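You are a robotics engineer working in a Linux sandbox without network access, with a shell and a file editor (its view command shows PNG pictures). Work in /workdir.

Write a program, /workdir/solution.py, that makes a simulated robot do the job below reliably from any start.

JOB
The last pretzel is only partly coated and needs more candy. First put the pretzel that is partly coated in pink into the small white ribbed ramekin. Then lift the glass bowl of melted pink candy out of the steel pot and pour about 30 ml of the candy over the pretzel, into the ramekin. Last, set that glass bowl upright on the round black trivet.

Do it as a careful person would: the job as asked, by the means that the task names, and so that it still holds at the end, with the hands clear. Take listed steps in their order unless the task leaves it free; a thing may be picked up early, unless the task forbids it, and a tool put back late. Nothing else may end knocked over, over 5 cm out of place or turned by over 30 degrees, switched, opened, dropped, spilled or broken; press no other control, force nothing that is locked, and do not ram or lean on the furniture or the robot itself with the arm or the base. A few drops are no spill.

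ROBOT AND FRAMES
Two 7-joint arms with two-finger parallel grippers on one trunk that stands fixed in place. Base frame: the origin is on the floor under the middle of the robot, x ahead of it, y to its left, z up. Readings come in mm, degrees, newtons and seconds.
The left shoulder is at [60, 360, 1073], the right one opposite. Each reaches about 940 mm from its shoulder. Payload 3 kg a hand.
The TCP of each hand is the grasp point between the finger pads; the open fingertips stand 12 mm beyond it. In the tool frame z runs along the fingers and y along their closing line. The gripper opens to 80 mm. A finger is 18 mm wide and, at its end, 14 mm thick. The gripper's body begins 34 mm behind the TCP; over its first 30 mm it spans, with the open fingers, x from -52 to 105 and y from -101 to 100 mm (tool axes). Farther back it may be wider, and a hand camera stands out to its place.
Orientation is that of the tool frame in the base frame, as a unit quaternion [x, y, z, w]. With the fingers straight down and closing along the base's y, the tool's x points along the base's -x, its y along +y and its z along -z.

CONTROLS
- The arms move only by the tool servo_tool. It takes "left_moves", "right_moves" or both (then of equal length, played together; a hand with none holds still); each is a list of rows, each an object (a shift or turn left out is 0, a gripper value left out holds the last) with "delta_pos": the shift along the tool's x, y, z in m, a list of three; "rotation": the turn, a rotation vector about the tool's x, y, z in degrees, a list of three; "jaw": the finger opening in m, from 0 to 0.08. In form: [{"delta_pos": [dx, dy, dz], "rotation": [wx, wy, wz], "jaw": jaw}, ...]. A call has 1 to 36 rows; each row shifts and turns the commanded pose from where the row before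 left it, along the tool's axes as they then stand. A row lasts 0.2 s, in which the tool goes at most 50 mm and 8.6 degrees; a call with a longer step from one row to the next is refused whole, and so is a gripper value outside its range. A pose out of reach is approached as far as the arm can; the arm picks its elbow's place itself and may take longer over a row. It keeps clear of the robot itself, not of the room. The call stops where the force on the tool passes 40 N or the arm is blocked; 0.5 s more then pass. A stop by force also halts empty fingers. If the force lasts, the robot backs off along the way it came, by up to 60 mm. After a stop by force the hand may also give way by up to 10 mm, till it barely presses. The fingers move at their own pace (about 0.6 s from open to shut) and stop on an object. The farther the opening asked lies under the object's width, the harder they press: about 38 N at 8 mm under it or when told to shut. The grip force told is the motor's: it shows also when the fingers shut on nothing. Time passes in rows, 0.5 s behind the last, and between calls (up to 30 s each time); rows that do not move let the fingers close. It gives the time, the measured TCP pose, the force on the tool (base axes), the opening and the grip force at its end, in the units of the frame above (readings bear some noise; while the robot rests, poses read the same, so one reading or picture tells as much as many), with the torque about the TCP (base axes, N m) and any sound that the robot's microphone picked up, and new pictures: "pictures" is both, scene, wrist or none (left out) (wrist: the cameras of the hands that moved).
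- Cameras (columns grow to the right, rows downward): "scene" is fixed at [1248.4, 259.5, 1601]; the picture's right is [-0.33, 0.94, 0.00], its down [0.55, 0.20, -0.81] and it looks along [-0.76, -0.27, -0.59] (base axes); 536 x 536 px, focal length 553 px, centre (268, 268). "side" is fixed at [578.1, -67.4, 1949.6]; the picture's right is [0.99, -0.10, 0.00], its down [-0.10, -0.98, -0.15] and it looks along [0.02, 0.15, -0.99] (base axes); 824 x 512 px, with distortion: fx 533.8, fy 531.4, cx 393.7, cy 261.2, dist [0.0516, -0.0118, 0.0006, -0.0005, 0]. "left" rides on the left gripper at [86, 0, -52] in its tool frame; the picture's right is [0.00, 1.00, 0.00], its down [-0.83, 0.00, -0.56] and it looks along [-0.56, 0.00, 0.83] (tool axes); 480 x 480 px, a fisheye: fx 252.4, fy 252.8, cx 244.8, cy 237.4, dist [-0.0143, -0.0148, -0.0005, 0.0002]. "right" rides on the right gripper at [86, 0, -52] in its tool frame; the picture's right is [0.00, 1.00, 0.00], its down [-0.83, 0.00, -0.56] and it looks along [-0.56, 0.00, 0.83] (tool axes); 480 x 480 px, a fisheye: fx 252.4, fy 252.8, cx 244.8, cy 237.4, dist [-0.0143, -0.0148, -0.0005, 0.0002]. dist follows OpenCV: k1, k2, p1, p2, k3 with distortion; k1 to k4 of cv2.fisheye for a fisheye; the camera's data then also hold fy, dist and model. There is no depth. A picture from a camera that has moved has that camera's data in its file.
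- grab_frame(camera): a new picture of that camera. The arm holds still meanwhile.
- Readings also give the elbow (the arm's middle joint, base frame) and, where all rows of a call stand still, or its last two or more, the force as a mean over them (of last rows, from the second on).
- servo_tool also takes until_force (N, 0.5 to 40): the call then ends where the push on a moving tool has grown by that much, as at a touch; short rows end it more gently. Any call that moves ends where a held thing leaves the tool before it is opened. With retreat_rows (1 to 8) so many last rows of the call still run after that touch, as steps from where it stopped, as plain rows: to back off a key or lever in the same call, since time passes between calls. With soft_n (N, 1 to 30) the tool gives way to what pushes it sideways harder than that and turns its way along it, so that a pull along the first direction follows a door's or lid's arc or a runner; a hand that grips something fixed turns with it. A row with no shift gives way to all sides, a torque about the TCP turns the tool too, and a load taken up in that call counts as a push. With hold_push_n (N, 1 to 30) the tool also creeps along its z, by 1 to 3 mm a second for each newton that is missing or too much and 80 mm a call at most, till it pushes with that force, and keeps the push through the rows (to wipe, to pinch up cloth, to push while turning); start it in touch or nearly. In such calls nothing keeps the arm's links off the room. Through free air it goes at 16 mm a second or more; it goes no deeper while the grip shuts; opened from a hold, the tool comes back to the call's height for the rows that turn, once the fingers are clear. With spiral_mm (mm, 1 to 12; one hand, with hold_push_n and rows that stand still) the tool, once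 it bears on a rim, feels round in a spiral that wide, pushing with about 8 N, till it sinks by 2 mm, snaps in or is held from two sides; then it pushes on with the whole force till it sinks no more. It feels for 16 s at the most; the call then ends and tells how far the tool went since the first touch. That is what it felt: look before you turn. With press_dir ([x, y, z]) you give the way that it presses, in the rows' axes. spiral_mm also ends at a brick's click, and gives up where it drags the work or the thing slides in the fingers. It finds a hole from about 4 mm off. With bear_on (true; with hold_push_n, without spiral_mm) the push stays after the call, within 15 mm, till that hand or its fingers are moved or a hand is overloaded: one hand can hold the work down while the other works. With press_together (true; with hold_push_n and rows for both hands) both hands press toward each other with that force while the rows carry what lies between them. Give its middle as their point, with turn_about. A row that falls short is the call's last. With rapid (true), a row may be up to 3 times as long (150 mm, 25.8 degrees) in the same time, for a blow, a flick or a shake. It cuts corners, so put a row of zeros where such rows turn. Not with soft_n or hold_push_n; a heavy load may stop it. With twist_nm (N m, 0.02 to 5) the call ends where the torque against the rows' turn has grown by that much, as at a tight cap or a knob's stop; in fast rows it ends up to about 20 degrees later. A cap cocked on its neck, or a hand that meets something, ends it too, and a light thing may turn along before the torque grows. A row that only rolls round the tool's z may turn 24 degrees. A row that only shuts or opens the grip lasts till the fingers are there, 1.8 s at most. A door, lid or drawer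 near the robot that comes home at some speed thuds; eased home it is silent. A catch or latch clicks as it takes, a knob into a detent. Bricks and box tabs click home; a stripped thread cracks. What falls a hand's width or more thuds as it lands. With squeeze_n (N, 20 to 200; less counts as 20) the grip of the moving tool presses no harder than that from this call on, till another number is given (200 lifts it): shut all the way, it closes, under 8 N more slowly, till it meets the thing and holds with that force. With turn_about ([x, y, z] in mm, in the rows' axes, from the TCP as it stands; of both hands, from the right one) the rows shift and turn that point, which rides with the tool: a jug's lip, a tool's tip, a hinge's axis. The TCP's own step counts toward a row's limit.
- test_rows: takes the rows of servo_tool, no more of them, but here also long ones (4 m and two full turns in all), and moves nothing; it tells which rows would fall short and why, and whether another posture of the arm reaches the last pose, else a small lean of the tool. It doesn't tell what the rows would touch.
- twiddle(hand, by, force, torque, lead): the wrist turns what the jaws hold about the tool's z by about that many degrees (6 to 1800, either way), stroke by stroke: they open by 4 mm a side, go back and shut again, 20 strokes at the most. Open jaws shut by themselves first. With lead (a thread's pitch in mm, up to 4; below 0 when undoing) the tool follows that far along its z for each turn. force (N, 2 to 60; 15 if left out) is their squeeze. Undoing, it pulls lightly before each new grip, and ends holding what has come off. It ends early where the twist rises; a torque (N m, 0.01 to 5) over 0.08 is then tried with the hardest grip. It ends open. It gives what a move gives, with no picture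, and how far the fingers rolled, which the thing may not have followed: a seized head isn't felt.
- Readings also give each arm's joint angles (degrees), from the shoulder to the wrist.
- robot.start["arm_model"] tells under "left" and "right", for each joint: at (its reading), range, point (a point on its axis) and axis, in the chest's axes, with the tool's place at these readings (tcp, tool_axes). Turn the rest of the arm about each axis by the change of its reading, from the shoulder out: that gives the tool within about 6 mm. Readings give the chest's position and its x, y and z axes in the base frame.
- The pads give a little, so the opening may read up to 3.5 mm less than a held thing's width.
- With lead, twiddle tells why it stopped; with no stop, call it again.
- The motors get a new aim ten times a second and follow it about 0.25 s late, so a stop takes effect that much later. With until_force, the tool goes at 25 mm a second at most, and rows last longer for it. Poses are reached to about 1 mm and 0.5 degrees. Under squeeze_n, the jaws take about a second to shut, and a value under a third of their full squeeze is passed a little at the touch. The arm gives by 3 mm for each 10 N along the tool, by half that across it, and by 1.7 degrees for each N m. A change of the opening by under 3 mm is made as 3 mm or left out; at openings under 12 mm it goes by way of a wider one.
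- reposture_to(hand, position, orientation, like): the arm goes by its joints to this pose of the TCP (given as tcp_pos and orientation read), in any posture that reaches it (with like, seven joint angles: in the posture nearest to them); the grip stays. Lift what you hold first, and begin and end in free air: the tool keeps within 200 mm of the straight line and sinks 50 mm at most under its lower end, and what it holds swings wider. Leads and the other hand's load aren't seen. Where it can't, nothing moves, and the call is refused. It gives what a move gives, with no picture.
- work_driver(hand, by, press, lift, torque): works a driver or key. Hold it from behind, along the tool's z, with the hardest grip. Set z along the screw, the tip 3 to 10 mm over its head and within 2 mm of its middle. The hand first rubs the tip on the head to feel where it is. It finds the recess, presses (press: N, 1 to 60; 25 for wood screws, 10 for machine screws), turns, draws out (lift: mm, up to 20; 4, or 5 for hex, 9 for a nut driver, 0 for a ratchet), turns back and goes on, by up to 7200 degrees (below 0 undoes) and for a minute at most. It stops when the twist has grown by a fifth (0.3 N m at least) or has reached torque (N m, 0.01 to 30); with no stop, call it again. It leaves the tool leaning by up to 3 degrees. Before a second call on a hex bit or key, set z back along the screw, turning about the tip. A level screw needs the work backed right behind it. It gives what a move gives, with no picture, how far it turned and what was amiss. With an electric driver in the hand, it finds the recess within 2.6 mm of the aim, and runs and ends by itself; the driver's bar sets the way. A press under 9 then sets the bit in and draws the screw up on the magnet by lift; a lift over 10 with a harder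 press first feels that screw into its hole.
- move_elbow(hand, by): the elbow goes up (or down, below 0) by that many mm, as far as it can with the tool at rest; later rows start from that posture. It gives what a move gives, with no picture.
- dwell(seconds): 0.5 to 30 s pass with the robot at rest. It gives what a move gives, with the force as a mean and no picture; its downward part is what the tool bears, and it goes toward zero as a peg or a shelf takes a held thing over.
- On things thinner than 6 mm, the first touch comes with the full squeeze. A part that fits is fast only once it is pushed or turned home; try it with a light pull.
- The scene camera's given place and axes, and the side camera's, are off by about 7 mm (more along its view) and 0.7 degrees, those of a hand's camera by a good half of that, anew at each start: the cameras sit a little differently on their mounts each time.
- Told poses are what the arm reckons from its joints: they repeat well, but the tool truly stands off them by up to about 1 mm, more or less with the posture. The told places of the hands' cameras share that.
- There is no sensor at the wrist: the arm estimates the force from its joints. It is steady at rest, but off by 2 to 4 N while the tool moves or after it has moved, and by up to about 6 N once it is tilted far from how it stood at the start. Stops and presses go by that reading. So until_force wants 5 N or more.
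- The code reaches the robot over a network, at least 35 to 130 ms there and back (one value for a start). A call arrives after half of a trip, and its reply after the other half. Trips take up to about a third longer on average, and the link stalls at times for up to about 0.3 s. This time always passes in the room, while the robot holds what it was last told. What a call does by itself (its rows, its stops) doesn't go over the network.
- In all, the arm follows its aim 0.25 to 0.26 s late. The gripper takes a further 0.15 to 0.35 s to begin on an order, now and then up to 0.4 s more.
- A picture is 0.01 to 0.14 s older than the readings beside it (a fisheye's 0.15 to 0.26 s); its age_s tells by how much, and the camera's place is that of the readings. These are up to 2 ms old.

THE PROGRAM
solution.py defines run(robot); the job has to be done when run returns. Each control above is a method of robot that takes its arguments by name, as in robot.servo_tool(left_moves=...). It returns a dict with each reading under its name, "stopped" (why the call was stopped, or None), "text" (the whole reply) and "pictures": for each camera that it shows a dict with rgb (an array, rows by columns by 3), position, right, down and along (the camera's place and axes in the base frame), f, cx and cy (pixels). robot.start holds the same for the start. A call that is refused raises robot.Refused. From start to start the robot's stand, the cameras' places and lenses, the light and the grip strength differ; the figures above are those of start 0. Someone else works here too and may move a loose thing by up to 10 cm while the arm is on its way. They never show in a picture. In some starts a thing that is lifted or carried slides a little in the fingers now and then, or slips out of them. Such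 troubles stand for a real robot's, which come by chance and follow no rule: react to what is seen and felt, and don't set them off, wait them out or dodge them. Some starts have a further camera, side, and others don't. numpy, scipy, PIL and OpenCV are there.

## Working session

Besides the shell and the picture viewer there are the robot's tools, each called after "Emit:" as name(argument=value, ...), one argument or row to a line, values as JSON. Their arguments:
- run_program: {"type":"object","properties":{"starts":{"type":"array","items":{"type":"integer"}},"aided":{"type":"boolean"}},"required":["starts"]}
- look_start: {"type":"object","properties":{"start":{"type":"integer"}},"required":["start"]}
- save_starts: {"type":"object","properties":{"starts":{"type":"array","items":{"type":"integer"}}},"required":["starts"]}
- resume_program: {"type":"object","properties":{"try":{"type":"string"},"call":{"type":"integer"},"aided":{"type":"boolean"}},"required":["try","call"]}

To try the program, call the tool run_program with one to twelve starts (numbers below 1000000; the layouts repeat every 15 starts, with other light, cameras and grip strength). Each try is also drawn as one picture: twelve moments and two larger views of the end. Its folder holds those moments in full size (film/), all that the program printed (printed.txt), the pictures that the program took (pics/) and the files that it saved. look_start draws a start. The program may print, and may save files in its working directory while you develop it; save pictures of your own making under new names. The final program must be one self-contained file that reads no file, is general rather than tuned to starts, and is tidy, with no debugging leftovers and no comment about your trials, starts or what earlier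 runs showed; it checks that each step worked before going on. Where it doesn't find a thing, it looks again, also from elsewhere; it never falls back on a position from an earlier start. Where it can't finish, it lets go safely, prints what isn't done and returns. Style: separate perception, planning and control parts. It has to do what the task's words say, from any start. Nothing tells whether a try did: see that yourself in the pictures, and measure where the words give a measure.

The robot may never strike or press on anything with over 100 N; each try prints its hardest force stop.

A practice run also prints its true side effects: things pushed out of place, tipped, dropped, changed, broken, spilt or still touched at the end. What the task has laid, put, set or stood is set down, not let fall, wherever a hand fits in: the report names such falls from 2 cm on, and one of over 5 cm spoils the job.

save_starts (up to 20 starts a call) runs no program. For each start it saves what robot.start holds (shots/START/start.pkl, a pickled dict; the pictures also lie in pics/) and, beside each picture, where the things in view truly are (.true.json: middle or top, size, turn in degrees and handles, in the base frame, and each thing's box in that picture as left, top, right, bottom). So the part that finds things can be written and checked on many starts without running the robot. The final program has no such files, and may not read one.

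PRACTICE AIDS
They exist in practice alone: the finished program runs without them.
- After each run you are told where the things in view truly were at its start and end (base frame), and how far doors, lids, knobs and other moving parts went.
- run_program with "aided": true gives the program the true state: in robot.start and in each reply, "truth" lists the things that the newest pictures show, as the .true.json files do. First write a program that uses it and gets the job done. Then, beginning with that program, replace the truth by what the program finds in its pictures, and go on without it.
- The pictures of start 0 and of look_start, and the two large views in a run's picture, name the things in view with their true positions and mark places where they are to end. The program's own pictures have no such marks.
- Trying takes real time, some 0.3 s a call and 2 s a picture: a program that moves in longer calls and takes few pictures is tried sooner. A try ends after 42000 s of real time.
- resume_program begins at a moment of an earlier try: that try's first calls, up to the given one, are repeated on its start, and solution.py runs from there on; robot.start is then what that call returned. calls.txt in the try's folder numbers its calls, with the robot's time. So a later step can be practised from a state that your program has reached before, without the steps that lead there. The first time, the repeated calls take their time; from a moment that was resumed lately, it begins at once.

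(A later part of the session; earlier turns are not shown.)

```bash
cd /workdir && cat src/40_control.py src/50_job.py
```

```text
# ======================================================================================
# Control
# ======================================================================================

LIGHT_GRIP = 3.3  # N


class Mishap(Exception):
    """A move or a step did not turn out as planned."""


class Arm:
    """One arm with its gripper and camera. `state` holds the latest readings and is shared by both arms."""

    def __init__(self, robot, side, state):
        self.robot, self.side, self.state = robot, side, state
        self.mount = None

    @property
    def pose(self):
        return Pose(np.array(self.state[f"{self.side}_tcp_pos"], float),
                    Rotation.from_quat(self.state[f"{self.side}_orientation"]).as_matrix())

    @property
    def gap(self):
        return self.state[f"{self.side}_finger_gap"]

    @property
    def squeeze(self):
        return self.state[f"{self.side}_gripper_force"]

    @property
    def time(self):
        return self.state["time_s"]

    def _play(self, rows, **options):
        """Runs the rows; returns why they were stopped, if they were."""
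        for first in range(0, len(rows), 36):
            self.state.update(self.robot.servo_tool(**{f"{self.side}_moves": rows[first:first + 36]}, **options))
            if self.state["stopped"]:
                break
        return self.state["stopped"]

    def _rows(self, poses, start):
        steps = [before.inverse() @ after for before, after in zip([start] + poses, poses)]
        return [{"delta_pos": (s.pos / 1000).tolist(), "rotation": rotation_vector(s.axes).tolist()} for s in steps]

    def follow(self, poses, start=None, width=None):
        rows = self._rows(poses, start or self.pose)
        if width is not None:
            rows[0]["jaw"] = width / 1000
        stopped = self._play(rows)
        if stopped:
            raise Mishap(f"the {self.side} arm was stopped: {stopped}")

    def move(self, goal, step=45.0, spin=8.0, within=None, width=None):
        """Straight move through free air, opening to `width`; the tool has to arrive `within` that of the goal."""
        self.follow(path(self.side, self.pose, goal, step, spin), width=width)
        if within and (self.pose.distance(goal) > within or self.pose.angle(goal) > within):
            self.follow(path(self.side, self.pose, goal, step, spin))
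            if self.pose.distance(goal) > within or self.pose.angle(goal) > within:
                raise Mishap(f"the {self.side} arm does not reach {np.round(goal.pos)}")

    def travel(self, goal, within=None):
        *way, last = route(self.side, self.pose, goal)
        for pose in way:
            self.move(pose)
        self.move(last, within=within)

    def rise_to(self, z, step=30.0):
        if self.pose.pos[2] < z:
            self.move(Pose(at(self.pose.pos, z), self.pose.axes), step)

    def feel_toward(self, goal, force=6.0, step=2.5):
        """Slow move that ends at the first touch; tells whether there was one."""
        return bool(self._play(self._rows(path(self.side, self.pose, goal, step), self.pose), until_force=force))

    def open(self, width):
        self._play([{"jaw": width / 1000}, {}, {}])

    def shut(self):
        self._play([{"jaw": 0.0}], squeeze_n=200)

    def pinch(self, widest, narrowest):
        """Shuts a little farther each time, to a light grip that spares a brittle thing; tells if it has one.

        The jaws step by whole millimetres and press hard where a step leaves them wider than asked.
        So the opening asked lies just above where a step will end, as judged from several readings.
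        """
        for width in range(widest, narrowest, -1):
            gaps = []
            for spare in (15, 11, 6):
                self.open(width + spare)
                gaps.append(self.gap)
            gap = float(np.mean([reading - round(reading - self.gap) for reading in gaps]))
            self._play([{"jaw": (gap - round(gap - width) + 0.3) / 1000}], squeeze_n=20)
            if self.squeeze > LIGHT_GRIP:
                return True
        return False

    def look(self):
        """The hand camera's picture, once the hand has come to rest."""
        self._play([{}, {}], pictures="wrist")
        return Camera(self.state["pictures"][self.side], self.mount, self.gap)

    def glance(self):
        """The hand camera's picture at once; for a hand that is at rest already."""
        return Camera(self.robot.grab_frame(camera=self.side)["pictures"][self.side], self.mount, self.gap)


# ======================================================================================
# The job
# ======================================================================================

TARGET_ML = 30.0
AFTERFLOW_S = 0.8  # how long the candy runs on once it is seen to be enough
CARRY_HEIGHT = 88.0  # of the bowl over its seat in the pot
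ATTEMPTS = 4


class Job:
    """The left hand handles the bowl; the right one handles the pretzel and then watches the pour."""

    def __init__(self, robot):
        state = dict(robot.start)
        self.left, self.right = Arm(robot, "left", state), Arm(robot, "right", state)
        self.first_pictures = state["pictures"]
        self.counter = None
        self.pretzel = self.ramekin = self.trivet = self.candy = self.pot = None  # where each was last seen
        self.fill = None  # height of the candy over the bowl's foot
        self.grip_azimuth = None
        self.hold = None  # the bowl's pose in the left tool's frame, while it is held
        self.usual_hold = None  # what that would be had the bowl not slipped
        self.tilt = 0.0
        self.aim = np.zeros(3)  # where the spout aims, from the middle of the ramekin
        self.poured = 0.0

    # ---- looking -------------------------------------------------------------------

    def survey(self):
        """Calibrates both hand cameras on the counter and notes roughly where everything is."""
        views, heights = {}, []
        for arm in (self.right, self.left):
            pictures = [self.first_pictures[arm.side]]
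            for pose in survey_poses(arm.side):
                arm.move(pose)
                arm.look()
                pictures.append(arm.state["pictures"][arm.side])
            middle = arm.pose.pos + [60, 0, 0]
            rough = find_counter([Camera(p, None, arm.gap) for p in pictures], middle)
            arm.mount, height, agreeing = calibrate(pictures, arm.gap, middle, rough)
            if agreeing < 60:
                raise Mishap(f"the {arm.side} camera does not make out the counter")
            heights.append(height)
            views[arm] = Camera(pictures[-1], arm.mount, arm.gap), middle
        self.counter = float(np.mean(heights))
        camera, middle = views[self.right]
        self.trivet = self.locate(self.right, "trivet", self.see_trivet, middle, camera)
        self.ramekin = self.locate(self.right, "ramekin", self.see_ramekin, middle, camera)
        self.pretzel = self.locate(self.right, "pretzel", self.see_pretzel, middle, camera)
        camera, middle = views[self.left]
        self.candy = self.locate(self.left, "bowl of candy", self.see_candy, middle, camera)

    def see_trivet(self, camera, near, reach):
        return find_trivet(camera, near, reach, self.counter)

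    def see_ramekin(self, camera, near, reach):
        return find_ramekin(camera, near, reach, self.counter)

    def see_candy(self, camera, near, reach):
        return find_candy(camera, near, reach, self.counter + BOWL_RIM_IN_POT - BOWL_HEIGHT)

    def see_pretzel(self, camera, near, reach):
        """The pretzel, at the height of what it lies on."""
        for support, place, radius in ((TRIVET_TOP, self.trivet, TRIVET_RADIUS - 5),
                                       (RAMEKIN_TOP - RAMEKIN_DEPTH, self.ramekin, RAMEKIN_MOUTH), (0, near, np.inf)):
            pretzel = find_pretzel(camera, near, reach, self.counter + support + PRETZEL_THICKNESS / 2)
            if pretzel and level_distance(pretzel.pos, place) < radius:
                return pretzel
        return None

    def locate(self, arm, name, see, near, camera=None):
        """Finds a thing in the picture given, or else from above its last place and from around that."""
        found = see(camera, near, 280) if camera else None
        level = self.counter + (110 if arm is self.left else 30)
        for spot in search_spots(at(near, level)):
            if found is not None:
                break
            view = view_from_above(arm.side, spot, 215)
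            arm.rise_to(view.pos[2] - 30)
            arm.travel(view)
            found = see(arm.look(), spot, 180)
        if found is None:
            raise Mishap(f"the {name} is not to be seen")
        return found

    # ---- the pretzel ---------------------------------------------------------------

    def put_pretzel_into_ramekin(self):
        for _ in range(ATTEMPTS):
            try:
                self.pick_pretzel()
                self.lower_pretzel()
            except Mishap as mishap:
                print(f"Trying the pretzel again: {mishap}.")
                self.let_go_of_pretzel()
            self.ramekin = self.locate(self.right, "ramekin", self.see_ramekin, self.ramekin)
            self.pretzel = self.locate(self.right, "pretzel", self.see_pretzel, self.ramekin, self.right.glance())
            if level_distance(self.pretzel.pos, self.ramekin) < RAMEKIN_FLOOR - 10:
                self.aim = np.clip(at(self.pretzel.pos - self.ramekin, 0), -5, 5)
                return
        raise Mishap("the pretzel could not be put into the ramekin")

    def pick_pretzel(self):
        arm = self.right
        arm.open(58)
        for _ in range(ATTEMPTS):
            aim = self.pretzel
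            hover = pretzel_grip(aim).shifted(54 * UP)
            arm.travel(hover, within=4)
            camera = arm.look()
            trivet = self.see_trivet(camera, self.trivet, 130)
            self.trivet = self.trivet if trivet is None else trivet
            self.pretzel = self.locate(arm, "pretzel", self.see_pretzel, aim.pos, camera)
            if level_distance(self.pretzel.pos, aim.pos) < 8 and arm.pose.distance(hover) < 5:
                break
        else:
            raise Mishap("the pretzel does not stay in one place")

        grip = pretzel_grip(self.pretzel)
        arm.move(grip.shifted(14 * UP), step=15, within=3)
        seen = find_pretzel(arm.look(), grip.pos, 25, self.pretzel.pos[2])
        if seen is None or level_distance(seen.pos, self.pretzel.pos) > 8:
            raise Mishap("the pretzel is no longer between the fingers")
        arm.feel_toward(grip.shifted(-7 * UP), force=5, step=1.5)
        if arm.pose.pos[2] > grip.pos[2] + 6:
            raise Mishap("the fingers met something beside the pretzel")
        arm.move(Pose(at(grip.pos, arm.pose.pos[2] + 1.5), grip.axes))
        if not arm.pinch(PRETZEL_WIDTH - 3, PRETZEL_WIDTH - 13):
            raise Mishap("the fingers missed the pretzel")
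        arm.move(arm.pose.shifted(6 * UP), step=3)
        if arm.squeeze < LIGHT_GRIP / 2:
            raise Mishap("the pretzel is loose in the fingers")

    def lower_pretzel(self):
        arm = self.right
        axes = pretzel_grip(self.pretzel).axes
        carry = self.ramekin[2] + 52
        arm.rise_to(carry, step=20)
        for _ in range(ATTEMPTS):
            aim = self.ramekin
            arm.move(Pose(at(aim, carry), axes), step=30, within=4)
            camera = arm.look()
            if arm.squeeze < 1:
                raise Mishap("the pretzel slipped out")
            self.ramekin = self.locate(arm, "ramekin", self.see_ramekin, aim, camera)
            if level_distance(self.ramekin, aim) < 8 and abs(arm.pose.pos[2] - carry) < 5:
                break
        else:
            raise Mishap("the ramekin does not stay in one place")

        mouth = Pose(self.ramekin + 0.4 * COATED_HALF * heading(self.pretzel.azimuth), axes)
        arm.move(mouth.shifted(24 * UP), step=15, within=3)
        arm.feel_toward(mouth.shifted(-12 * UP), step=4)
        if arm.pose.pos[2] > mouth.pos[2] - 4:
            raise Mishap("the pretzel caught on the ramekin")
        arm.open(arm.gap + 4)
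        arm.move(mouth.shifted(60 * UP), step=12)

    def let_go_of_pretzel(self):
        """Lays a pretzel that is still held back where it came from, and raises the open hand."""
        arm = self.right
        if arm.gap > 15 and arm.squeeze > 1:
            back = pretzel_grip(self.pretzel).shifted(2 * UP)
            if level_distance(arm.pose.pos, back.pos) > 10:
                arm.rise_to(self.ramekin[2] + 45)
                arm.move(Pose(at(back.pos, arm.pose.pos[2]), back.axes))
            arm.feel_toward(back, step=5)
            arm.open(arm.gap + 10)
        arm.rise_to(self.ramekin[2] + 60)
        arm.open(58)

    # ---- the bowl ------------------------------------------------------------------

    def lift_bowl(self):
        self.right.open(0)
        self.right.travel(parked("right", -90))
        self.find_bowl()
        for attempt in range(ATTEMPTS + 1):
            try:
                if attempt >= 2:
                    self.find_bowl(attempt - 2)
                self.grip_bowl()
                self.left.move(self.bowl_over_pot(10), step=4, spin=1.5)
                self.left.move(self.bowl_over_pot(CARRY_HEIGHT), step=12)
                self.check_hold()
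                self.left.move(self.bowl_over_pot(CARRY_HEIGHT), step=8, spin=3)
                return
            except Mishap as mishap:
                print(f"Trying the bowl again: {mishap}.")
                self.leave_bowl_in_pot()
        raise Mishap("the bowl could not be lifted")

    def rim_in_pot(self):
        return at(self.candy, self.counter + BOWL_RIM_IN_POT)

    def bowl_over_pot(self, height):
        """Tool pose that holds the bowl that far above its seat in the pot."""
        return level_bowl(self.rim_in_pot() + height * UP, self.grip_azimuth, self.hold)

    def find_bowl(self, choice=0):
        """Looks at bowl and pot from above and chooses where to grip the rim."""
        for _ in range(ATTEMPTS):
            aim = self.candy
            self.candy = self.locate(self.left, "bowl of candy", self.see_candy, aim)
            if level_distance(self.candy, aim) < 25:
                break
        pot = find_pot(self.left.glance(), self.candy, self.counter)
        self.pot = at(self.candy if pot is None else pot, self.counter + POT_TOP)
        self.fill = self.candy[2] - (self.rim_in_pot()[2] - BOWL_HEIGHT)
        azimuths = rim_grips(self.rim_in_pot(), self.pot)
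        if not azimuths:
            raise Mishap("the bowl is out of reach")
        self.grip_azimuth = azimuths[choice % len(azimuths)]

    def grip_bowl(self):
        """Passes the rim's thick lip with the fingers well apart, then slides them down the wall and shuts them."""
        arm = self.left
        for _ in range(ATTEMPTS):
            aim = self.rim_in_pot()
            arm.move(rim_grip(aim, self.grip_azimuth).shifted(50 * UP), width=32)
            seen = find_candy(arm.look(), aim, 110, aim[2] - BOWL_HEIGHT, [self.fill])
            if seen is not None and level_distance(seen, aim) < 25:
                break
            self.find_bowl()
        else:
            raise Mishap("the bowl does not stay in one place")
        self.candy = seen
        rim = self.rim_in_pot()
        grip = rim_grip(rim, self.grip_azimuth)
        over_lip = grip.shifted(3 * heading(self.grip_azimuth))
        arm.move(over_lip.shifted(20 * UP), step=20, within=3)
        arm.feel_toward(over_lip.shifted(-13 * UP), step=5)
        if arm.pose.pos[2] > rim[2] - 6:
            raise Mishap("the fingers did not get down over the rim")
        arm.move(Pose(at(grip.pos, arm.pose.pos[2] + 1), grip.axes), width=12.5)
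        arm.feel_toward(grip.shifted(-grip_depth(self.fill) * UP), force=8, step=3)
        arm.shut()
        if not (1.5 < arm.gap < 9 and arm.pose.pos[2] < rim[2] - 14):
            raise Mishap("the fingers are not on the bowl's wall")
        self.hold = self.usual_hold = usual_hold(arm.pose, rim, self.grip_azimuth)

    def has_bowl(self):
        return self.hold is not None and self.left.gap > 1.5

    def check_hold(self):
        """Makes sure of the bowl and notes how it now lies in the fingers."""
        camera = self.left.look()
        if not self.has_bowl():
            raise Mishap("the bowl slipped out")
        self.hold = measure_hold(camera, self.usual_hold)

    def leave_bowl_in_pot(self):
        arm = self.left
        if self.has_bowl():
            arm.feel_toward(self.bowl_over_pot(-15), force=10, step=4)
        self.hold = None
        if arm.pose.pos[2] < self.rim_in_pot()[2] + 20:
            arm.open(18)
            arm.rise_to(self.rim_in_pot()[2] + 30, step=15)

    def carry_bowl_back(self):
        above = self.bowl_over_pot(CARRY_HEIGHT)
        self.left.rise_to(above.pos[2], step=15)
        self.left.move(above, step=22, spin=5)

    # ---- the pour ------------------------------------------------------------------

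    def pour_candy(self):
        for _ in range(ATTEMPTS):
            pour, way = self.take_up_watch()
            try:
                for pose in way:
                    self.left.move(pose, step=22, spin=5, within=5)
                self.check_hold()
                self.gauge(self.right.glance())
                self.pour_in_turns(pour)
                return
            except Mishap as mishap:
                if not self.has_bowl():
                    raise
                print(f"Lining up the pour again: {mishap}.")
                self.carry_bowl_back()
        raise Mishap(f"only {self.poured:.0f} ml could be poured")

    def take_up_watch(self):
        """Plans the pour and brings the right camera to where it looks into the ramekin."""
        for _ in range(ATTEMPTS):
            aim = self.ramekin
            plan = plan_pour(self.left.pose, self.hold, aim, self.pot)
            if plan is None:
                raise Mishap("there is no pose from which to pour into the ramekin")
            watch = plan[0].watch(aim)
            self.right.travel(watch.shifted(50 * UP))
            self.right.move(watch, within=6)
            self.ramekin = self.locate(self.right, "ramekin", self.see_ramekin, aim, self.right.look())
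            if level_distance(self.ramekin, aim) < 8 and self.right.pose.distance(watch) < 8:
                return plan
        raise Mishap("the ramekin does not stay in one place")

    def gauge(self, camera):
        """The candy in the ramekin, which has to be where it was."""
        rim, share = fit_ring(camera, self.ramekin, RAMEKIN_RIM, free_height=3, free_radius=0.01)
        if share < 0.4 or np.linalg.norm(rim - self.ramekin) > 6:
            raise Mishap("the ramekin has moved")
        return measure_puddle(camera, rim)

    def pouring_pose(self, pour, tilt):
        return pour.tool(self.ramekin + self.aim, tilt, self.hold)

    def tilt_bowl(self, pour, tilt, pace):
        """Tilts the bowl about its spout, by `pace` degrees a row, and then allows for any slip in the fingers."""
        tilts = np.linspace(self.tilt, tilt, int(np.ceil(abs(tilt - self.tilt) / pace)) + 1)
        self.tilt = tilt
        first, *rest = [self.pouring_pose(pour, t) for t in tilts]
        self.left.follow(path("left", self.left.pose, first, step=6, spin=2)[:-1] + [first] + rest)
        self.check_hold()
        self.left.move(self.pouring_pose(pour, tilt), step=5, spin=2)

    def pour_in_turns(self, pour):
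        """Pours, tips the bowl back to let the candy settle, and tops up while there is too little."""
        self.tilt = READY_TILT
        brink = brink_tilt(self.fill) + self.poured / ML_PER_DEGREE
        try:
            for _ in range(ATTEMPTS + 2):
                self.tilt_bowl(pour, brink, 1.5)
                self.let_candy_run(pour)
                brink = self.tilt - 2
                self.tilt_bowl(pour, self.tilt - 12, 4)
                seen = float(np.median([self.gauge(self.right.look()).ml for _ in range(3)]))
                self.poured = seen if seen < GAUGE_RANGE else max(seen, self.poured)
                if self.poured > TARGET_ML - 5:
                    return
            raise Mishap("too little candy runs out")
        finally:
            if self.has_bowl():
                self.tilt_bowl(pour, READY_TILT - 5, 2.5)

    def let_candy_run(self, pour):
        """Tilts on slowly, keeping the stream on the pretzel, till enough is on its way or the bowl slips."""
        arm, flow = self.left, Flow(self.poured)
        gap, tilted, then = arm.gap, 0.0, arm.time
        while abs(arm.gap - gap) < 1.2:
            puddle = self.gauge(self.right.glance())
            seconds, then = arm.time - then, arm.time
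            flow.update(seconds, tilted, puddle.ml)
            self.poured = flow.ml + AFTERFLOW_S * flow.rate
            if self.poured + flow.rate * seconds / 2 > TARGET_ML:
                return
            if self.tilt > STEEPEST_TILT:
                raise Mishap("no more candy runs out")
            before = self.pouring_pose(pour, self.tilt)
            tilted = tilt_speed(flow.rate) * seconds
            self.tilt += tilted
            self.aim = steer(self.aim, puddle)
            arm.follow([self.pouring_pose(pour, self.tilt)], before)

    # ---- the trivet ----------------------------------------------------------------

    def set_bowl_on_trivet(self):
        left, right = self.left, self.right
        right.rise_to(self.counter + 160)
        for _ in range(ATTEMPTS):
            right.travel(trivet_watch(self.trivet))
            self.trivet = self.locate(right, "trivet", self.see_trivet, self.trivet, right.look())
            right.travel(trivet_watch(self.trivet))
            if self.stand_bowl_on_trivet():
                break
            left.rise_to(self.trivet[2] + 115, step=12)
        else:
            raise Mishap("the bowl does not come to stand on the trivet")
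        left.open(21)
        self.hold = None
        left.rise_to(left.pose.pos[2] + 60, step=12)
        right.travel(parked("right", -90))
        left.move(view_from_above("left", self.trivet, 240))
        seen = find_candy(left.look(), self.trivet, 120, self.trivet[2])
        if seen is None or level_distance(seen, self.trivet) > 45:
            raise Mishap("the bowl is not seen on the trivet")

    def bowl_over_trivet(self, height):
        stand = plan_set_down(self.trivet, self.hold)
        if stand is None:
            raise Mishap("the trivet is out of reach")
        return stand.shifted(height * UP)

    def stand_bowl_on_trivet(self):
        """Lowers the bowl till it bears on the trivet; tells whether it does."""
        arm = self.left
        arm.rise_to(self.bowl_over_trivet(65).pos[2], step=15)
        for height, step in ((65, 22), (24, 10)):
            arm.move(self.bowl_over_trivet(height), step, spin=4)
            self.check_hold()
            if self.trivet_has_moved():
                return False
        arm.move(self.bowl_over_trivet(12), step=6, spin=2)
        touched = arm.feel_toward(self.bowl_over_trivet(-14), force=10, step=1.5)
        return touched and not self.trivet_has_moved()

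    def trivet_has_moved(self):
        seen = self.see_trivet(self.right.glance(), self.trivet, 120)
        return seen is not None and level_distance(seen, self.trivet) > 12

    # ---- the end -------------------------------------------------------------------

    def let_go(self):
        """Puts what the hands still hold back where it came from."""
        if self.has_bowl():
            self.carry_bowl_back()
            self.leave_bowl_in_pot()
        elif self.left.squeeze > 1:
            self.left.open(21)
        if self.right.gap > 15 and self.right.squeeze > 1:
            self.let_go_of_pretzel()

    def clear_hands(self):
        for arm in (self.left, self.right):
            park = parked(arm.side, yaw_and_lean(arm.side, arm.pose.axes)[0])
            arm.rise_to(park.pos[2] - 30)
            arm.move(park)


def run(robot):
    job = Job(robot)
    steps = [("finding the things", job.survey),
             ("putting the pretzel into the ramekin", job.put_pretzel_into_ramekin),
             ("lifting the bowl out of the pot", job.lift_bowl),
             ("pouring the candy", job.pour_candy),
             ("setting the bowl on the trivet", job.set_bowl_on_trivet)]
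    try:
        while steps:
            steps[0][1]()
            steps.pop(0)
        print(f"Done, with about {job.poured:.0f} ml of candy poured.")
    except (Mishap, robot.Refused) as mishap:
        print(f"Stopped, because {mishap}. Not done: {'; '.join(name for name, _ in steps)}.")
    try:
        job.let_go()
        job.clear_hands()
    except (Mishap, robot.Refused) as mishap:
        print(f"The hands could not be cleared, because {mishap}.")
```

```bash
cd /workdir && cat dev/b1.py; echo ------; cat dev/b2.py; echo ------; cat dev/build.sh; ls; ls dev; ls runs 2>/dev/null | tail -30
```

```text
exec(open('/workdir/dev/u.py').read())
import os
def lefts(r): return sorted(glob.glob('runs/%s/pics/*_left.png'%r))
def mount_of(r):
    f='runs/%s/mount.pkl'%r
    if not os.path.exists(f):
        P=[png(x) for x in lefts(r)[:5]]; pickle.dump(calibrate(P,80,np.array([680,250,1210.]),915.),open(f,'wb'))
    return pk(f)
if __name__=='__main__':
  ims=[]
  for r in ('042_start102','042_start110','042_start103'):
    m,cn,_=mount_of(r); L=lefts(r); bottom=cn+BOWL_RIM_IN_POT-BOWL_HEIGHT; true=np.array([640,277,0.])
    c=Camera(png(L[5]),m,80); cd=find_candy(c,true,180,bottom); print(r,cn,cd,'fill',cd[2]-bottom)
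    c2=Camera(png(L[7]),m,32)
    for fill in (cd[2]-bottom,):
        v,p=_likeliest_ring(c2,at(cd,bottom+fill),110,CANDY_SHORE); print('  hover',fill,v,p,fit_ring(c2,p,CANDY_SHORE,free_height=1),fit_ring(c2,p,CANDY_SHORE,free_height=10))
    for cam in (c,c2): ims.append(draw(cam,[(circ(cd,64,60),(0,0,255))],1,(60,40,420,400)))
  grid(ims[::2]+ims[1::2],3,'v/a.png')
------
__name__='x'
exec(open('/workdir/dev/b1.py').read())
exec(open('src/20_things.py').read().replace('return shares[0] - shares[1] > 0.75','return shares[0] - shares[1]'))
def rep(n,c,rim):
    print(n,'%.2f'%shows_bowl(c,rim),*['| %d: %.2f-%.2f'%(d,*np.percentile([shows_bowl(c,rim+d*heading(a)) for a in np.arange(0,360,45.)],[0,100])) for d in (3,15,20,30)])
for s in (101,102,103,106,110,111):
    r='042_start%d'%s; m,cn,_=mount_of(r); L=lefts(r); bottom=cn+BOWL_RIM_IN_POT-BOWL_HEIGHT
    cd=find_candy(Camera(png(L[5]),m,80),np.array([640,277,0.]),80,bottom); rep(r,Camera(png(L[7]),m,32),at(cd,cn+BOWL_RIM_IN_POT))
for d in sorted(glob.glob('runs/03[12]_*')):
    for l in open(d+'/log.txt'):
        if 'grip_bowl/look PIC' in l:
            c,p=cam_of('%s/k_%03d_left.pkl'%(d,int(l.split()[0]))); rep(d[5:],c,at(p['job']['candy'],p['counter']+BOWL_RIM_IN_POT))
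------
#!/bin/bash
# usage: build.sh [extra python]   (no argument: the final program)
cd /workdir; cat src/[0-9]*.py > solution.py
if [ $# -gt 0 ]; then cat dev/wrap.py >> solution.py; echo "DEV = {}" >> solution.py; echo -e "$1" >> solution.py; fi
python3 -m py_compile solution.py && wc -l solution.py
__pycache__
dev
final_v1.py
final_v2.py
pics
runs
shots
solution.py
src
start0
summ.py
v
b1.py
b2.py
base.py
build.sh
cam.py
cross.py
e1.py
e10.py
e2.py
e3.py
e4.py
e5.py
e6.py
e7.py
e8.py
e9.py
edgeplot.py
fd.py
flowdata.py
hold.py
lg.sh
mont.py
mounts.pkl
pourpics.py
pourplot.py
pp2.py
pred.py
pred2.py
pred3.py
pz.py
res.py
scale.py
series.py
slipdata.py
t.py
u.py
weights.py
wrap.py
x1.py
x2.py
xw.py
032_start38
032_start39
032_start40
032_start41
032_start42
032_start43
032_start44
032_start45
033_start39
034_start39
035_start38
036_start39
037_start39
038_start43
039_start43
040_start39
041_start39
042_start101
042_start102
042_start103
042_start104
042_start105
042_start106
042_start107
042_start108
042_start109
042_start110
042_start111
042_start112
043_start104
```

```bash
cd /workdir && cat src/24_held.py src/25_candy.py src/30_plan.py
```

```text
# ======================================================================================
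# Perception: the bowl in the hand
# ======================================================================================

# The bowl's frame lies in the middle of its rim, with x toward the grip, y toward the spout and z up.
# In the holding hand's camera the pink ends at these arcs: radius, height, azimuths, pink above (1) or below (-1).
BOWL_BORDERS = [(65.0, -4.5, (-35, -100), 1),  # top of the rim
                (74.0, -6.0, (-35, -100), -1),  # its underside
                (66.0, -63.0, (-10, -60), 1)]  # the foot
FIRM_GAP = 5.6  # opening of a firm grip on the bowl's wall


def _give(gap, tilt):
    """Degrees by which the bowl has dipped and twisted between the pads, from how far it prises them apart.

    Its weight dips it while it is level and twists it once it is tilted.
    """
    prised = max(gap - FIRM_GAP, 0.0)
    return np.array([2.8 * prised, 8.0 * np.sqrt(prised)]) * heading(min(2 * tilt, 80.0))[:2]


def _border_contrast(camera, hold, slips, border):
    """For each slip, how clearly the picture shows the border where that slip puts it (0 to 1)."""
    radius, z, azimuths, pink_side = border
    points = radius * heading(np.linspace(*azimuths, 24)) + z * UP
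    here, along, pinkward = (camera.project((camera.tool @ hold).place(p))
                             for p in (points, points @ turn(UP, 1), points + pink_side * UP))
    across = (along - here)[:, ::-1] * [1, -1]
    across *= (5 * np.sign((across * (pinkward - here)).sum(1)) / np.linalg.norm(across, axis=1))[:, None]
    turns = rotation_matrix(slips[:, [0, 2, 1]] * [1, 0, 1])
    in_tool = np.einsum("sij,pj->spi", turns, hold.place(points)) + slips[:, None, 2:] * UP
    pixels = camera.project(camera.tool.place(in_tool))
    redness = cv2.GaussianBlur(np.clip((camera.tones[..., RED] - 0.03) / 0.19, 0, 1), (0, 0), 2.5)
    inner, outer, free = (cv2.remap(image, (pixels + way * across).astype(np.float32), None, cv2.INTER_LINEAR)
                          for image, way in ((redness, 1), (redness, -1), (camera.free, 0)))
    return ((inner - outer) * free).mean(1)


def measure_hold(camera, usual):
    """The bowl's pose in the tool frame, from the picture and the opening of the hand that holds it.

    From its `usual` pose the bowl may have dipped and twisted between the pads and slid along the fingers.
    """
    give = _give(camera.gap, tilt=np.degrees(np.arcsin(abs((camera.tool @ usual).axes[2, 1]))))
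    slips = np.mgrid[-4.5:5:1.5, -4.5:5:1.5, -5:20].reshape(3, -1).T + np.append(give, 0)
    score = sum(_border_contrast(camera, usual, slips, border) for border in BOWL_BORDERS)
    score -= 0.1 * np.linalg.norm(slips[:, :2] - give, axis=1) + 0.005 * np.abs(slips[:, 2])
    dip, twist, slide = slips[score.argmax()] if score.max() > 0.4 else (*give, 0.0)
    return Pose(slide * UP, rotation_matrix([dip, 0.0, twist])) @ usual


# ======================================================================================
# Perception: the candy in the ramekin
# ======================================================================================

# Thick candy spreads as a slab around the pretzel, so the area that it covers tells how much there is.
SLAB_EDGE = 9.0  # height of the slab's outline over the ramekin's floor
PRETZEL_AREA = 1500.0  # mm^2
SLAB_SCALE, SLAB_POWER = 0.112, 2 / 3  # from the area beyond the pretzel to ml
FREE_SLAB = 9.0  # ml; up to here the slab spreads freely and its area keeps up with the flow
GAUGE_RANGE = 21.5  # ml; beyond that the wall hems the slab in and the area tells too little
ML_PER_DEGREE = 9.5  # what leaves the bowl as it is tilted farther
FLOW_LAG = 7.0  # s by which the flow follows the tilt


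@dataclass(frozen=True)
class Puddle:
    ml: float
    middle: np.ndarray  # from the middle of the ramekin


def measure_puddle(camera, rim):
    """The candy poured so far; behind the near wall it is taken to go on as it is last seen."""
    middle = rim - (RAMEKIN_DEPTH - SLAB_EDGE) * UP
    plan = Plan(middle, RAMEKIN_MOUTH + 8, 0.5)
    offsets = plan.points - middle
    radius = np.linalg.norm(offsets, axis=-1)
    tones, seen = camera.sample(plan.points)
    sight = camera.pos - plan.points
    mouth = plan.points + sight * ((rim[2] - plan.z) / sight[..., 2:])
    seen &= np.linalg.norm(mouth - rim, axis=-1) < RAMEKIN_MOUTH - 1.5

    nearest = ndimage.distance_transform_edt(~seen, return_distances=False, return_indices=True)
    pink = (tones[..., RED] > 0.18)[tuple(nearest)] & (radius < np.where(seen, RAMEKIN_MOUTH + 2, RAMEKIN_FLOOR + 1))
    pink = cv2.morphologyEx(pink.astype(np.uint8), cv2.MORPH_CLOSE, np.ones((7, 7), np.uint8))
    pink = ndimage.binary_fill_holes(pink).astype(np.uint8)
    pink = cv2.morphologyEx(pink, cv2.MORPH_OPEN, cv2.getStructuringElement(cv2.MORPH_ELLIPSE, (25, 25))) > 0
    if not pink.any():
        return Puddle(0.0, np.zeros(3))
    area = max(pink.sum() * plan.step ** 2 - PRETZEL_AREA, 0.0)
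    return Puddle(SLAB_SCALE * area ** SLAB_POWER, offsets[pink].mean(0))


class Flow:
    """Running estimate of the amount poured and the ml a second: the tilting drives it, the puddle corrects it."""

    def __init__(self, settled):
        self.settled = self.ml = settled
        self.rate = 0.0

    def update(self, seconds, tilted, seen):
        self.rate = max(self.rate + (ML_PER_DEGREE * tilted - self.rate * seconds) / FLOW_LAG, 0.0)
        self.ml += self.rate * seconds
        surprise = float(np.clip(np.clip(self.ml, *self._bounds(seen)) - self.ml, -3, 5))
        self.ml += 0.5 * surprise
        self.rate += 0.1 * surprise

    def _bounds(self, seen):
        """The least and the most that a growing puddle of this size may hold."""
        doubt = max(seen - max(FREE_SLAB, self.settled), 0.0)
        hemmed_in = seen > np.clip(self.settled + 2, GAUGE_RANGE - 4, GAUGE_RANGE)
        return seen - 0.4 * doubt, np.inf if hemmed_in else seen + doubt


# ======================================================================================
# Planning
# ======================================================================================

SHOULDER = {"left": np.array([60.0, 360.0, 1073.0]), "right": np.array([60.0, -360.0, 1073.0])}
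MIDDLE_YAW = {"left": -54.0, "right": 56.0}  # the wrist rolls about 160 degrees to either side of this
HAND_LENGTH, WRIST_OFFSET, ARM_LENGTH = 207.0, 88.0, 700.0

COATED_HALF = 8.0  # from the pretzel's middle to where its sides are even
SPOUT = np.array([0.0, BOWL_RADIUS, 0.0])  # bowl frame: middle of the rim, x to the grip, y to the spout
CURL = 2.0  # how far behind the spout the candy lands
READY_TILT, STEEPEST_TILT = 15.0, 75.0
USUAL_SAG = 5.5  # how far the bowl dips in a grip on its rim
BOWL_OUTLINE = np.concatenate([circle(BOWL_RADIUS, 0), circle(66, -58), circle(52, -BOWL_HEIGHT)])
HAND_OUTLINE = np.array([(x, y, z) for x in (-52, 25, 105) for y in (-100, 0, 100) for z in (-34, -64)], float)


def spare_reach(side, pose):
    """How much farther the arm could stretch at this pose of its tool."""
    fingers = pose.axes[:, 2]
    arm = SHOULDER[side] - (pose.pos - HAND_LENGTH * fingers)
    along = arm @ fingers
    return ARM_LENGTH - np.hypot(along, np.linalg.norm(arm - along * fingers) - WRIST_OFFSET)


def hand_down(pos, yaw, lean=0.0):
    return Pose(np.asarray(pos, float), turn(UP, yaw) @ turn([0, 1, 0], lean) @ DOWN)


def yaw_and_lean(side, axes):
    _, _, z, w = Rotation.from_matrix(axes @ DOWN).as_quat()
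    yaw = MIDDLE_YAW[side] + wrap(2 * np.degrees(np.arctan2(z, w)) - MIDDLE_YAW[side])
    return yaw, rotation_vector(turn(UP, -yaw) @ axes @ DOWN)


def path(side, start, goal, step=45.0, spin=8.0):
    """Poses of a straight move with a soft start and end, yawing the way round that the wrist allows."""
    (yaw, lean), (to_yaw, to_lean) = yaw_and_lean(side, start.axes), yaw_and_lean(side, goal.axes)
    span = max(start.distance(goal) / step, (abs(to_yaw - yaw) + np.linalg.norm(to_lean - lean)) / spin)
    count = int(np.ceil(span)) + (2 if span > 1 else 1)
    pace = np.minimum(np.minimum(np.arange(1, count + 1), np.arange(count, 0, -1)), 3)
    return [Pose(start.pos + share * (goal.pos - start.pos),
                 turn(UP, yaw + share * (to_yaw - yaw)) @ rotation_matrix(lean + share * (to_lean - lean)) @ DOWN)
            for share in np.cumsum(pace) / pace.sum()]


def parked(side, yaw):
    """Hand down in front of its shoulder, clear of everything, where the wrist has room to turn."""
    return hand_down(SHOULDER[side] + [420, 0, 110], np.clip(yaw, MIDDLE_YAW[side] - 135, MIDDLE_YAW[side] + 135))


def route(side, start, goal):
    """Way points for an empty hand; it makes a long turn at its parking place."""
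    yaws = [yaw_and_lean(side, pose.axes)[0] for pose in (start, goal)]
    return [parked(side, yaw) for yaw in yaws if np.ptp(yaws) > 120] + [goal]


def view_pose(eye, target, down, above=10.0):
    """Tool pose with the camera at `eye` and the target so many degrees above the picture's middle."""
    along = unit(target - eye)
    right = unit(np.cross(down, along))
    along = turn(right, -above) @ along
    axes = Rotation.from_matrix(np.array([right, np.cross(along, right), along]).T @ EYE_AXES).as_matrix()
    return Pose(eye - axes @ EYE_IN_TOOL, axes)


def view_from_above(side, target, height):
    """Tool pose that looks down on the target, from as nearly above it as the arm reaches."""
    for back in np.arange(0.0, 400.0, 20.0):
        eye = target + height * UP + back * unit(at(SHOULDER[side] - target, 0))
        pose = view_pose(eye, target, heading(180.0))
        if spare_reach(side, pose) > 15:
            break
    return pose


def survey_poses(side):
    """Views of the counter in front of one shoulder, differing enough to calibrate that hand's camera."""
    y, z, way = (250.0, 1210.0, -1) if side == "left" else (-210.0, 1170.0, 1)
    return [hand_down((x, y, z + rise), way * yaw, lean)
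            for x, rise, yaw, lean in ((540, 10, 0, 20), (620, -10, 90, 0), (590, -30, 175, 55), (620, 0, 175, 25))]


def search_spots(near):
    """Where to look for a thing: where it was, then around that place."""
    return [near] + [near + 130 * heading(azimuth) for azimuth in (0.0, 90.0, 270.0, 180.0)]


def pretzel_grip(pretzel):
    """Tool pose with the fingers across the pretzel's coated half and their tips on its support."""
    place = pretzel.pos + COATED_HALF * heading(pretzel.azimuth) + (FINGER_TIP - PRETZEL_THICKNESS / 2) * UP
    return hand_down(place, 70 + wrap(2 * (pretzel.azimuth - 70)) / 2)


def rim_grips(bowl, pot):
    """Azimuths at which to pinch the bowl's rim, those with the most room beside the pot's wall first."""
    azimuths = [a for a in (70.0, 100.0, 150.0, 200.0) if spare_reach("left", rim_grip(bowl, a).shifted(110 * UP)) > 0]
    return sorted(azimuths, key=lambda a: (bowl - pot) @ heading(a))


def rim_grip(rim, azimuth):
    return hand_down(rim + BOWL_WALL * heading(azimuth), azimuth + 90)


def grip_depth(fill):
    """How far under the rim to grip: deep, but with the fingertips out of the candy."""
    return np.clip(BOWL_HEIGHT - fill - FINGER_TIP - 6, 18, 27)


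def usual_hold(tool, rim, azimuth):
    """The bowl's pose in the tool frame as it is expected once the bowl hangs in the grip."""
    return Pose(np.zeros(3), turn([1, 0, 0], USUAL_SAG)) @ tool.inverse() @ Pose(rim, turn(UP, azimuth))


def level_bowl(rim, azimuth, hold):
    """Tool pose that holds the bowl level, with the grip at that azimuth."""
    return Pose(rim, turn(UP, azimuth)) @ hold.inverse()


def brink_tilt(fill):
    """Tilt at which candy standing that high over the bowl's foot comes near the rim."""
    return 42.5 - 1.1 * (fill - 22.0)


def tilt_speed(rate):
    """Degrees a second for a calm stream; the bowl goes back if the flow, in ml a second, is too strong."""
    return float(np.clip(0.3 * (2.6 - rate), -0.6, 0.17))


def steer(aim, puddle):
    """Next aim, such that the puddle grows around the ramekin's middle."""
    wanted = np.clip(-1.5 * puddle.middle, -9, 9) if puddle.ml > 4 else aim
    return aim + np.clip(wanted - aim, -1.5, 1.5)


@dataclass(frozen=True)
class Pour:
    """A pour to the side of the grip, toward `azimuth`, with the spout kept over one spot."""
    azimuth: float
    rise: float  # room between the bowl and the ramekin's rim

    def bowl(self, target, tilt):
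        axes = turn(UP, self.azimuth - 90) @ turn([1, 0, 0], -tilt)
        lowest = ((BOWL_OUTLINE - SPOUT) @ axes.T)[:, 2].min()
        return Pose(target + CURL * heading(self.azimuth) + (self.rise - lowest) * UP - axes @ SPOUT, axes)

    def tool(self, target, tilt, hold):
        return self.bowl(target, tilt) @ hold.inverse()

    def watch(self, rim):
        """Tool pose from which the other hand sees both the spout and the inside of the ramekin."""
        target = rim - 15 * UP
        for aside in (28.0, 20.0, 10.0):
            eye = target + 185 * (np.cos(np.radians(58)) * heading(self.azimuth + aside) + np.sin(np.radians(58)) * UP)
            pose = view_pose(eye, target, -UP)
            if spare_reach("right", pose) > 10:
                break
        return pose


def _is_free(poses, hold, pot):
    """Whether the left arm reaches all these poses with hand and bowl clear of the pot, whose top is `pot`."""
    outline = np.concatenate([HAND_OUTLINE, hold.place(BOWL_OUTLINE)])
    for pose in poses:
        points = pose.place(outline) - pot
        if spare_reach("left", pose) < 0 or ((np.hypot(*points.T[:2]) < POT_REACH + 10) & (points[:, 2] < 12)).any():
            return False
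    return True


def plan_pour(start, hold, rim, pot):
    """A pour into the ramekin and the tool poses that lead to it from `start`, or None."""
    facing = azimuth_of(SHOULDER["left"] - rim) + 88
    carried = (start @ hold).pos
    for rise in (22.0, 55.0, 95.0):
        for swing in (0, 10, -10, 20, -20, 30, -30, -45, -60):
            pour = Pour(facing + swing, rise)
            tilted = [pour.tool(rim, tilt, hold) for tilt in (READY_TILT, 30, 45, 60)]
            if not _is_free(tilted, hold, pot) or spare_reach("right", pour.watch(rim)) < 0:
                continue
            for back in (0.0, 40.0, 80.0, 120.0, 180.0):
                over = at(pour.bowl(rim, READY_TILT).pos + back * heading(facing - 70), carried[2])
                via = level_bowl(over, pour.azimuth - 90, hold)
                if _is_free(path("left", start, via, 25) + path("left", via, tilted[0], 15), hold, pot):
                    return pour, [via, tilted[0]]
    return None


def trivet_watch(trivet):
    """Tool pose from which the right hand sees the trivet while the left one brings the bowl."""
    eye = trivet + 200 * heading(azimuth_of(SHOULDER["left"] - trivet) + 135) + 260 * UP
    return view_pose(eye, trivet, -UP, above=15)


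def plan_set_down(trivet, hold):
    """Tool pose that stands the bowl on the trivet, as near its middle as the arm reaches, or None."""
    facing = azimuth_of(SHOULDER["left"] - trivet)
    for back in np.arange(0.0, 36.0, 5.0):
        pose = level_bowl(trivet + back * heading(facing) + BOWL_HEIGHT * UP, facing, hold)
        if spare_reach("left", pose.shifted(45 * UP)) > -10:
            return pose
    return None
```

```bash
cd /workdir && cat dev/u.py | head -60; timeout 300 python3 dev/b1.py
```

```text
import pickle, json, glob, time, sys
from PIL import Image
for f in sorted(glob.glob('/workdir/src/[0-3]*.py')): exec(open(f).read())
def pk(f): return pickle.load(open(f,'rb'))
def png(f):
    d=json.load(open(f[:-4]+'.json')); d['rgb']=np.array(Image.open(f).convert('RGB')); return d
def tr(p): return {t['name']:t for t in p['truth']}
def circ(c,r,n=200): return np.array(c,float)+r*heading(np.linspace(0,360,n))
def draw(cam, curves, sc=3, crop=None):
    im=cv2.resize(cam.rgb,None,fx=sc,fy=sc,interpolation=cv2.INTER_CUBIC)
    for pts,col in curves:
        for p in (cam.project(pts)+0.5)*sc-0.5: cv2.circle(im,(int(round(p[0])),int(round(p[1]))),1,col,-1)
    if crop: im=im[max(0,crop[1])*sc:crop[3]*sc,max(0,crop[0])*sc:crop[2]*sc]
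    return im
def grid(ims, cols, out):
    h=max(i.shape[0] for i in ims); w=max(i.shape[1] for i in ims)
    W=np.zeros((h*((len(ims)+cols-1)//cols),w*cols,3),np.uint8)
    for k,i in enumerate(ims):
        i=np.clip(i,0,255).astype(np.uint8)
        if i.ndim==2: i=np.dstack([i]*3)
        W[(k//cols)*h:(k//cols)*h+i.shape[0],(k%cols)*w:(k%cols)*w+i.shape[1]]=i
    Image.fromarray(W).save(out)
np.set_printoptions(precision=2,suppress=True,linewidth=160)
COLS=[(220,0,0),(0,150,0),(0,0,230),(200,130,0),(150,0,180),(0,160,170),(90,90,90),(240,100,160)]
def plot(series, title='', size=(380,230), dots=False, lim=None):
    im=np.full((size[1],size[0],3),255,np.uint8)
    xs=np.concatenate([np.asarray(s[0],float) for s in series]); ys=np.concatenate([np.asarray(s[1],float) for s in series])
    x0,x1,y0,y1=lim or (np.nanmin(xs),np.nanmax(xs),np.nanmin(ys),np.nanmax(ys)+1e-9)
    f=lambda x,y:(int(40+(x-x0)/(x1-x0)*(size[0]-50)),int(size[1]-20-(y-y0)/(y1-y0)*(size[1]-40)))
    def ticks(a,b):
        st=10**np.floor(np.log10((b-a)/4)); st*=[m for m in (1,2,5,10) if (b-a)/(st*m)<9][0]
        return np.arange(np.ceil(a/st)*st,b,st)
    for x in ticks(x0,x1): cv2.line(im,f(x,y0),f(x,y1),(220,220,220)); cv2.putText(im,'%g'%round(x,4),(f(x,y0)[0]-8,size[1]-5),0,0.35,(0,0,0))
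    for y in ticks(y0,y1): cv2.line(im,f(x0,y),f(x1,y),(220,220,220)); cv2.putText(im,'%g'%round(y,4),(2,f(x0,y)[1]+4),0,0.35,(0,0,0))
    for k,(x,y) in enumerate(series):
        P=[f(a,b) for a,b in zip(x,y) if np.isfinite(a+b)]
        if dots: [cv2.circle(im,p,2,COLS[k%8],-1) for p in P]
        else: cv2.polylines(im,[np.array(P,np.int32)],False,COLS[k%8],1,cv2.LINE_AA)
    cv2.putText(im,title,(45,13),0,0.45,(0,0,0)); return im
def cam_of(f):
    p=pk(f); return Camera(p,p['mount'],p['gap']),p
def left_of(p): return Pose(np.array(p['left'][0],float),Rotation.from_quat(p['left'][1]).as_matrix())
042_start102 916.5385898836251 [ 640.03  276.93 1025.1 ] fill 21.557851914488083
  hover 21.557851914488083 0.3644721146119992 [ 620.28  242.18 1025.1 ] (array([ 620.86,  242.45, 1024.91]), 0.3333333333333333) (array([ 620.62,  242.21, 1024.59]), 0.32222222222222224)
042_start110 917.2448488768019 [ 639.57  277.66 1024.24] fill 20.000051612162906
  hover 20.000051612162906 0.4175082285898195 [ 639.32  275.91 1024.24] (array([ 638.2 ,  277.12, 1023.11]), 0.5) (array([ 636.77,  277.05, 1021.8 ]), 0.5111111111111111)
042_start103 915.2631309800639 [ 640.59  277.6  1025.78] fill 23.51653618485102
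  hover 23.51653618485102 0.5184255086011642 [ 640.34  275.85 1025.78] (array([ 641.2 ,  276.72, 1025.71]), 0.6777777777777778) (array([ 641.13,  276.71, 1025.63]), 0.6777777777777778)
```

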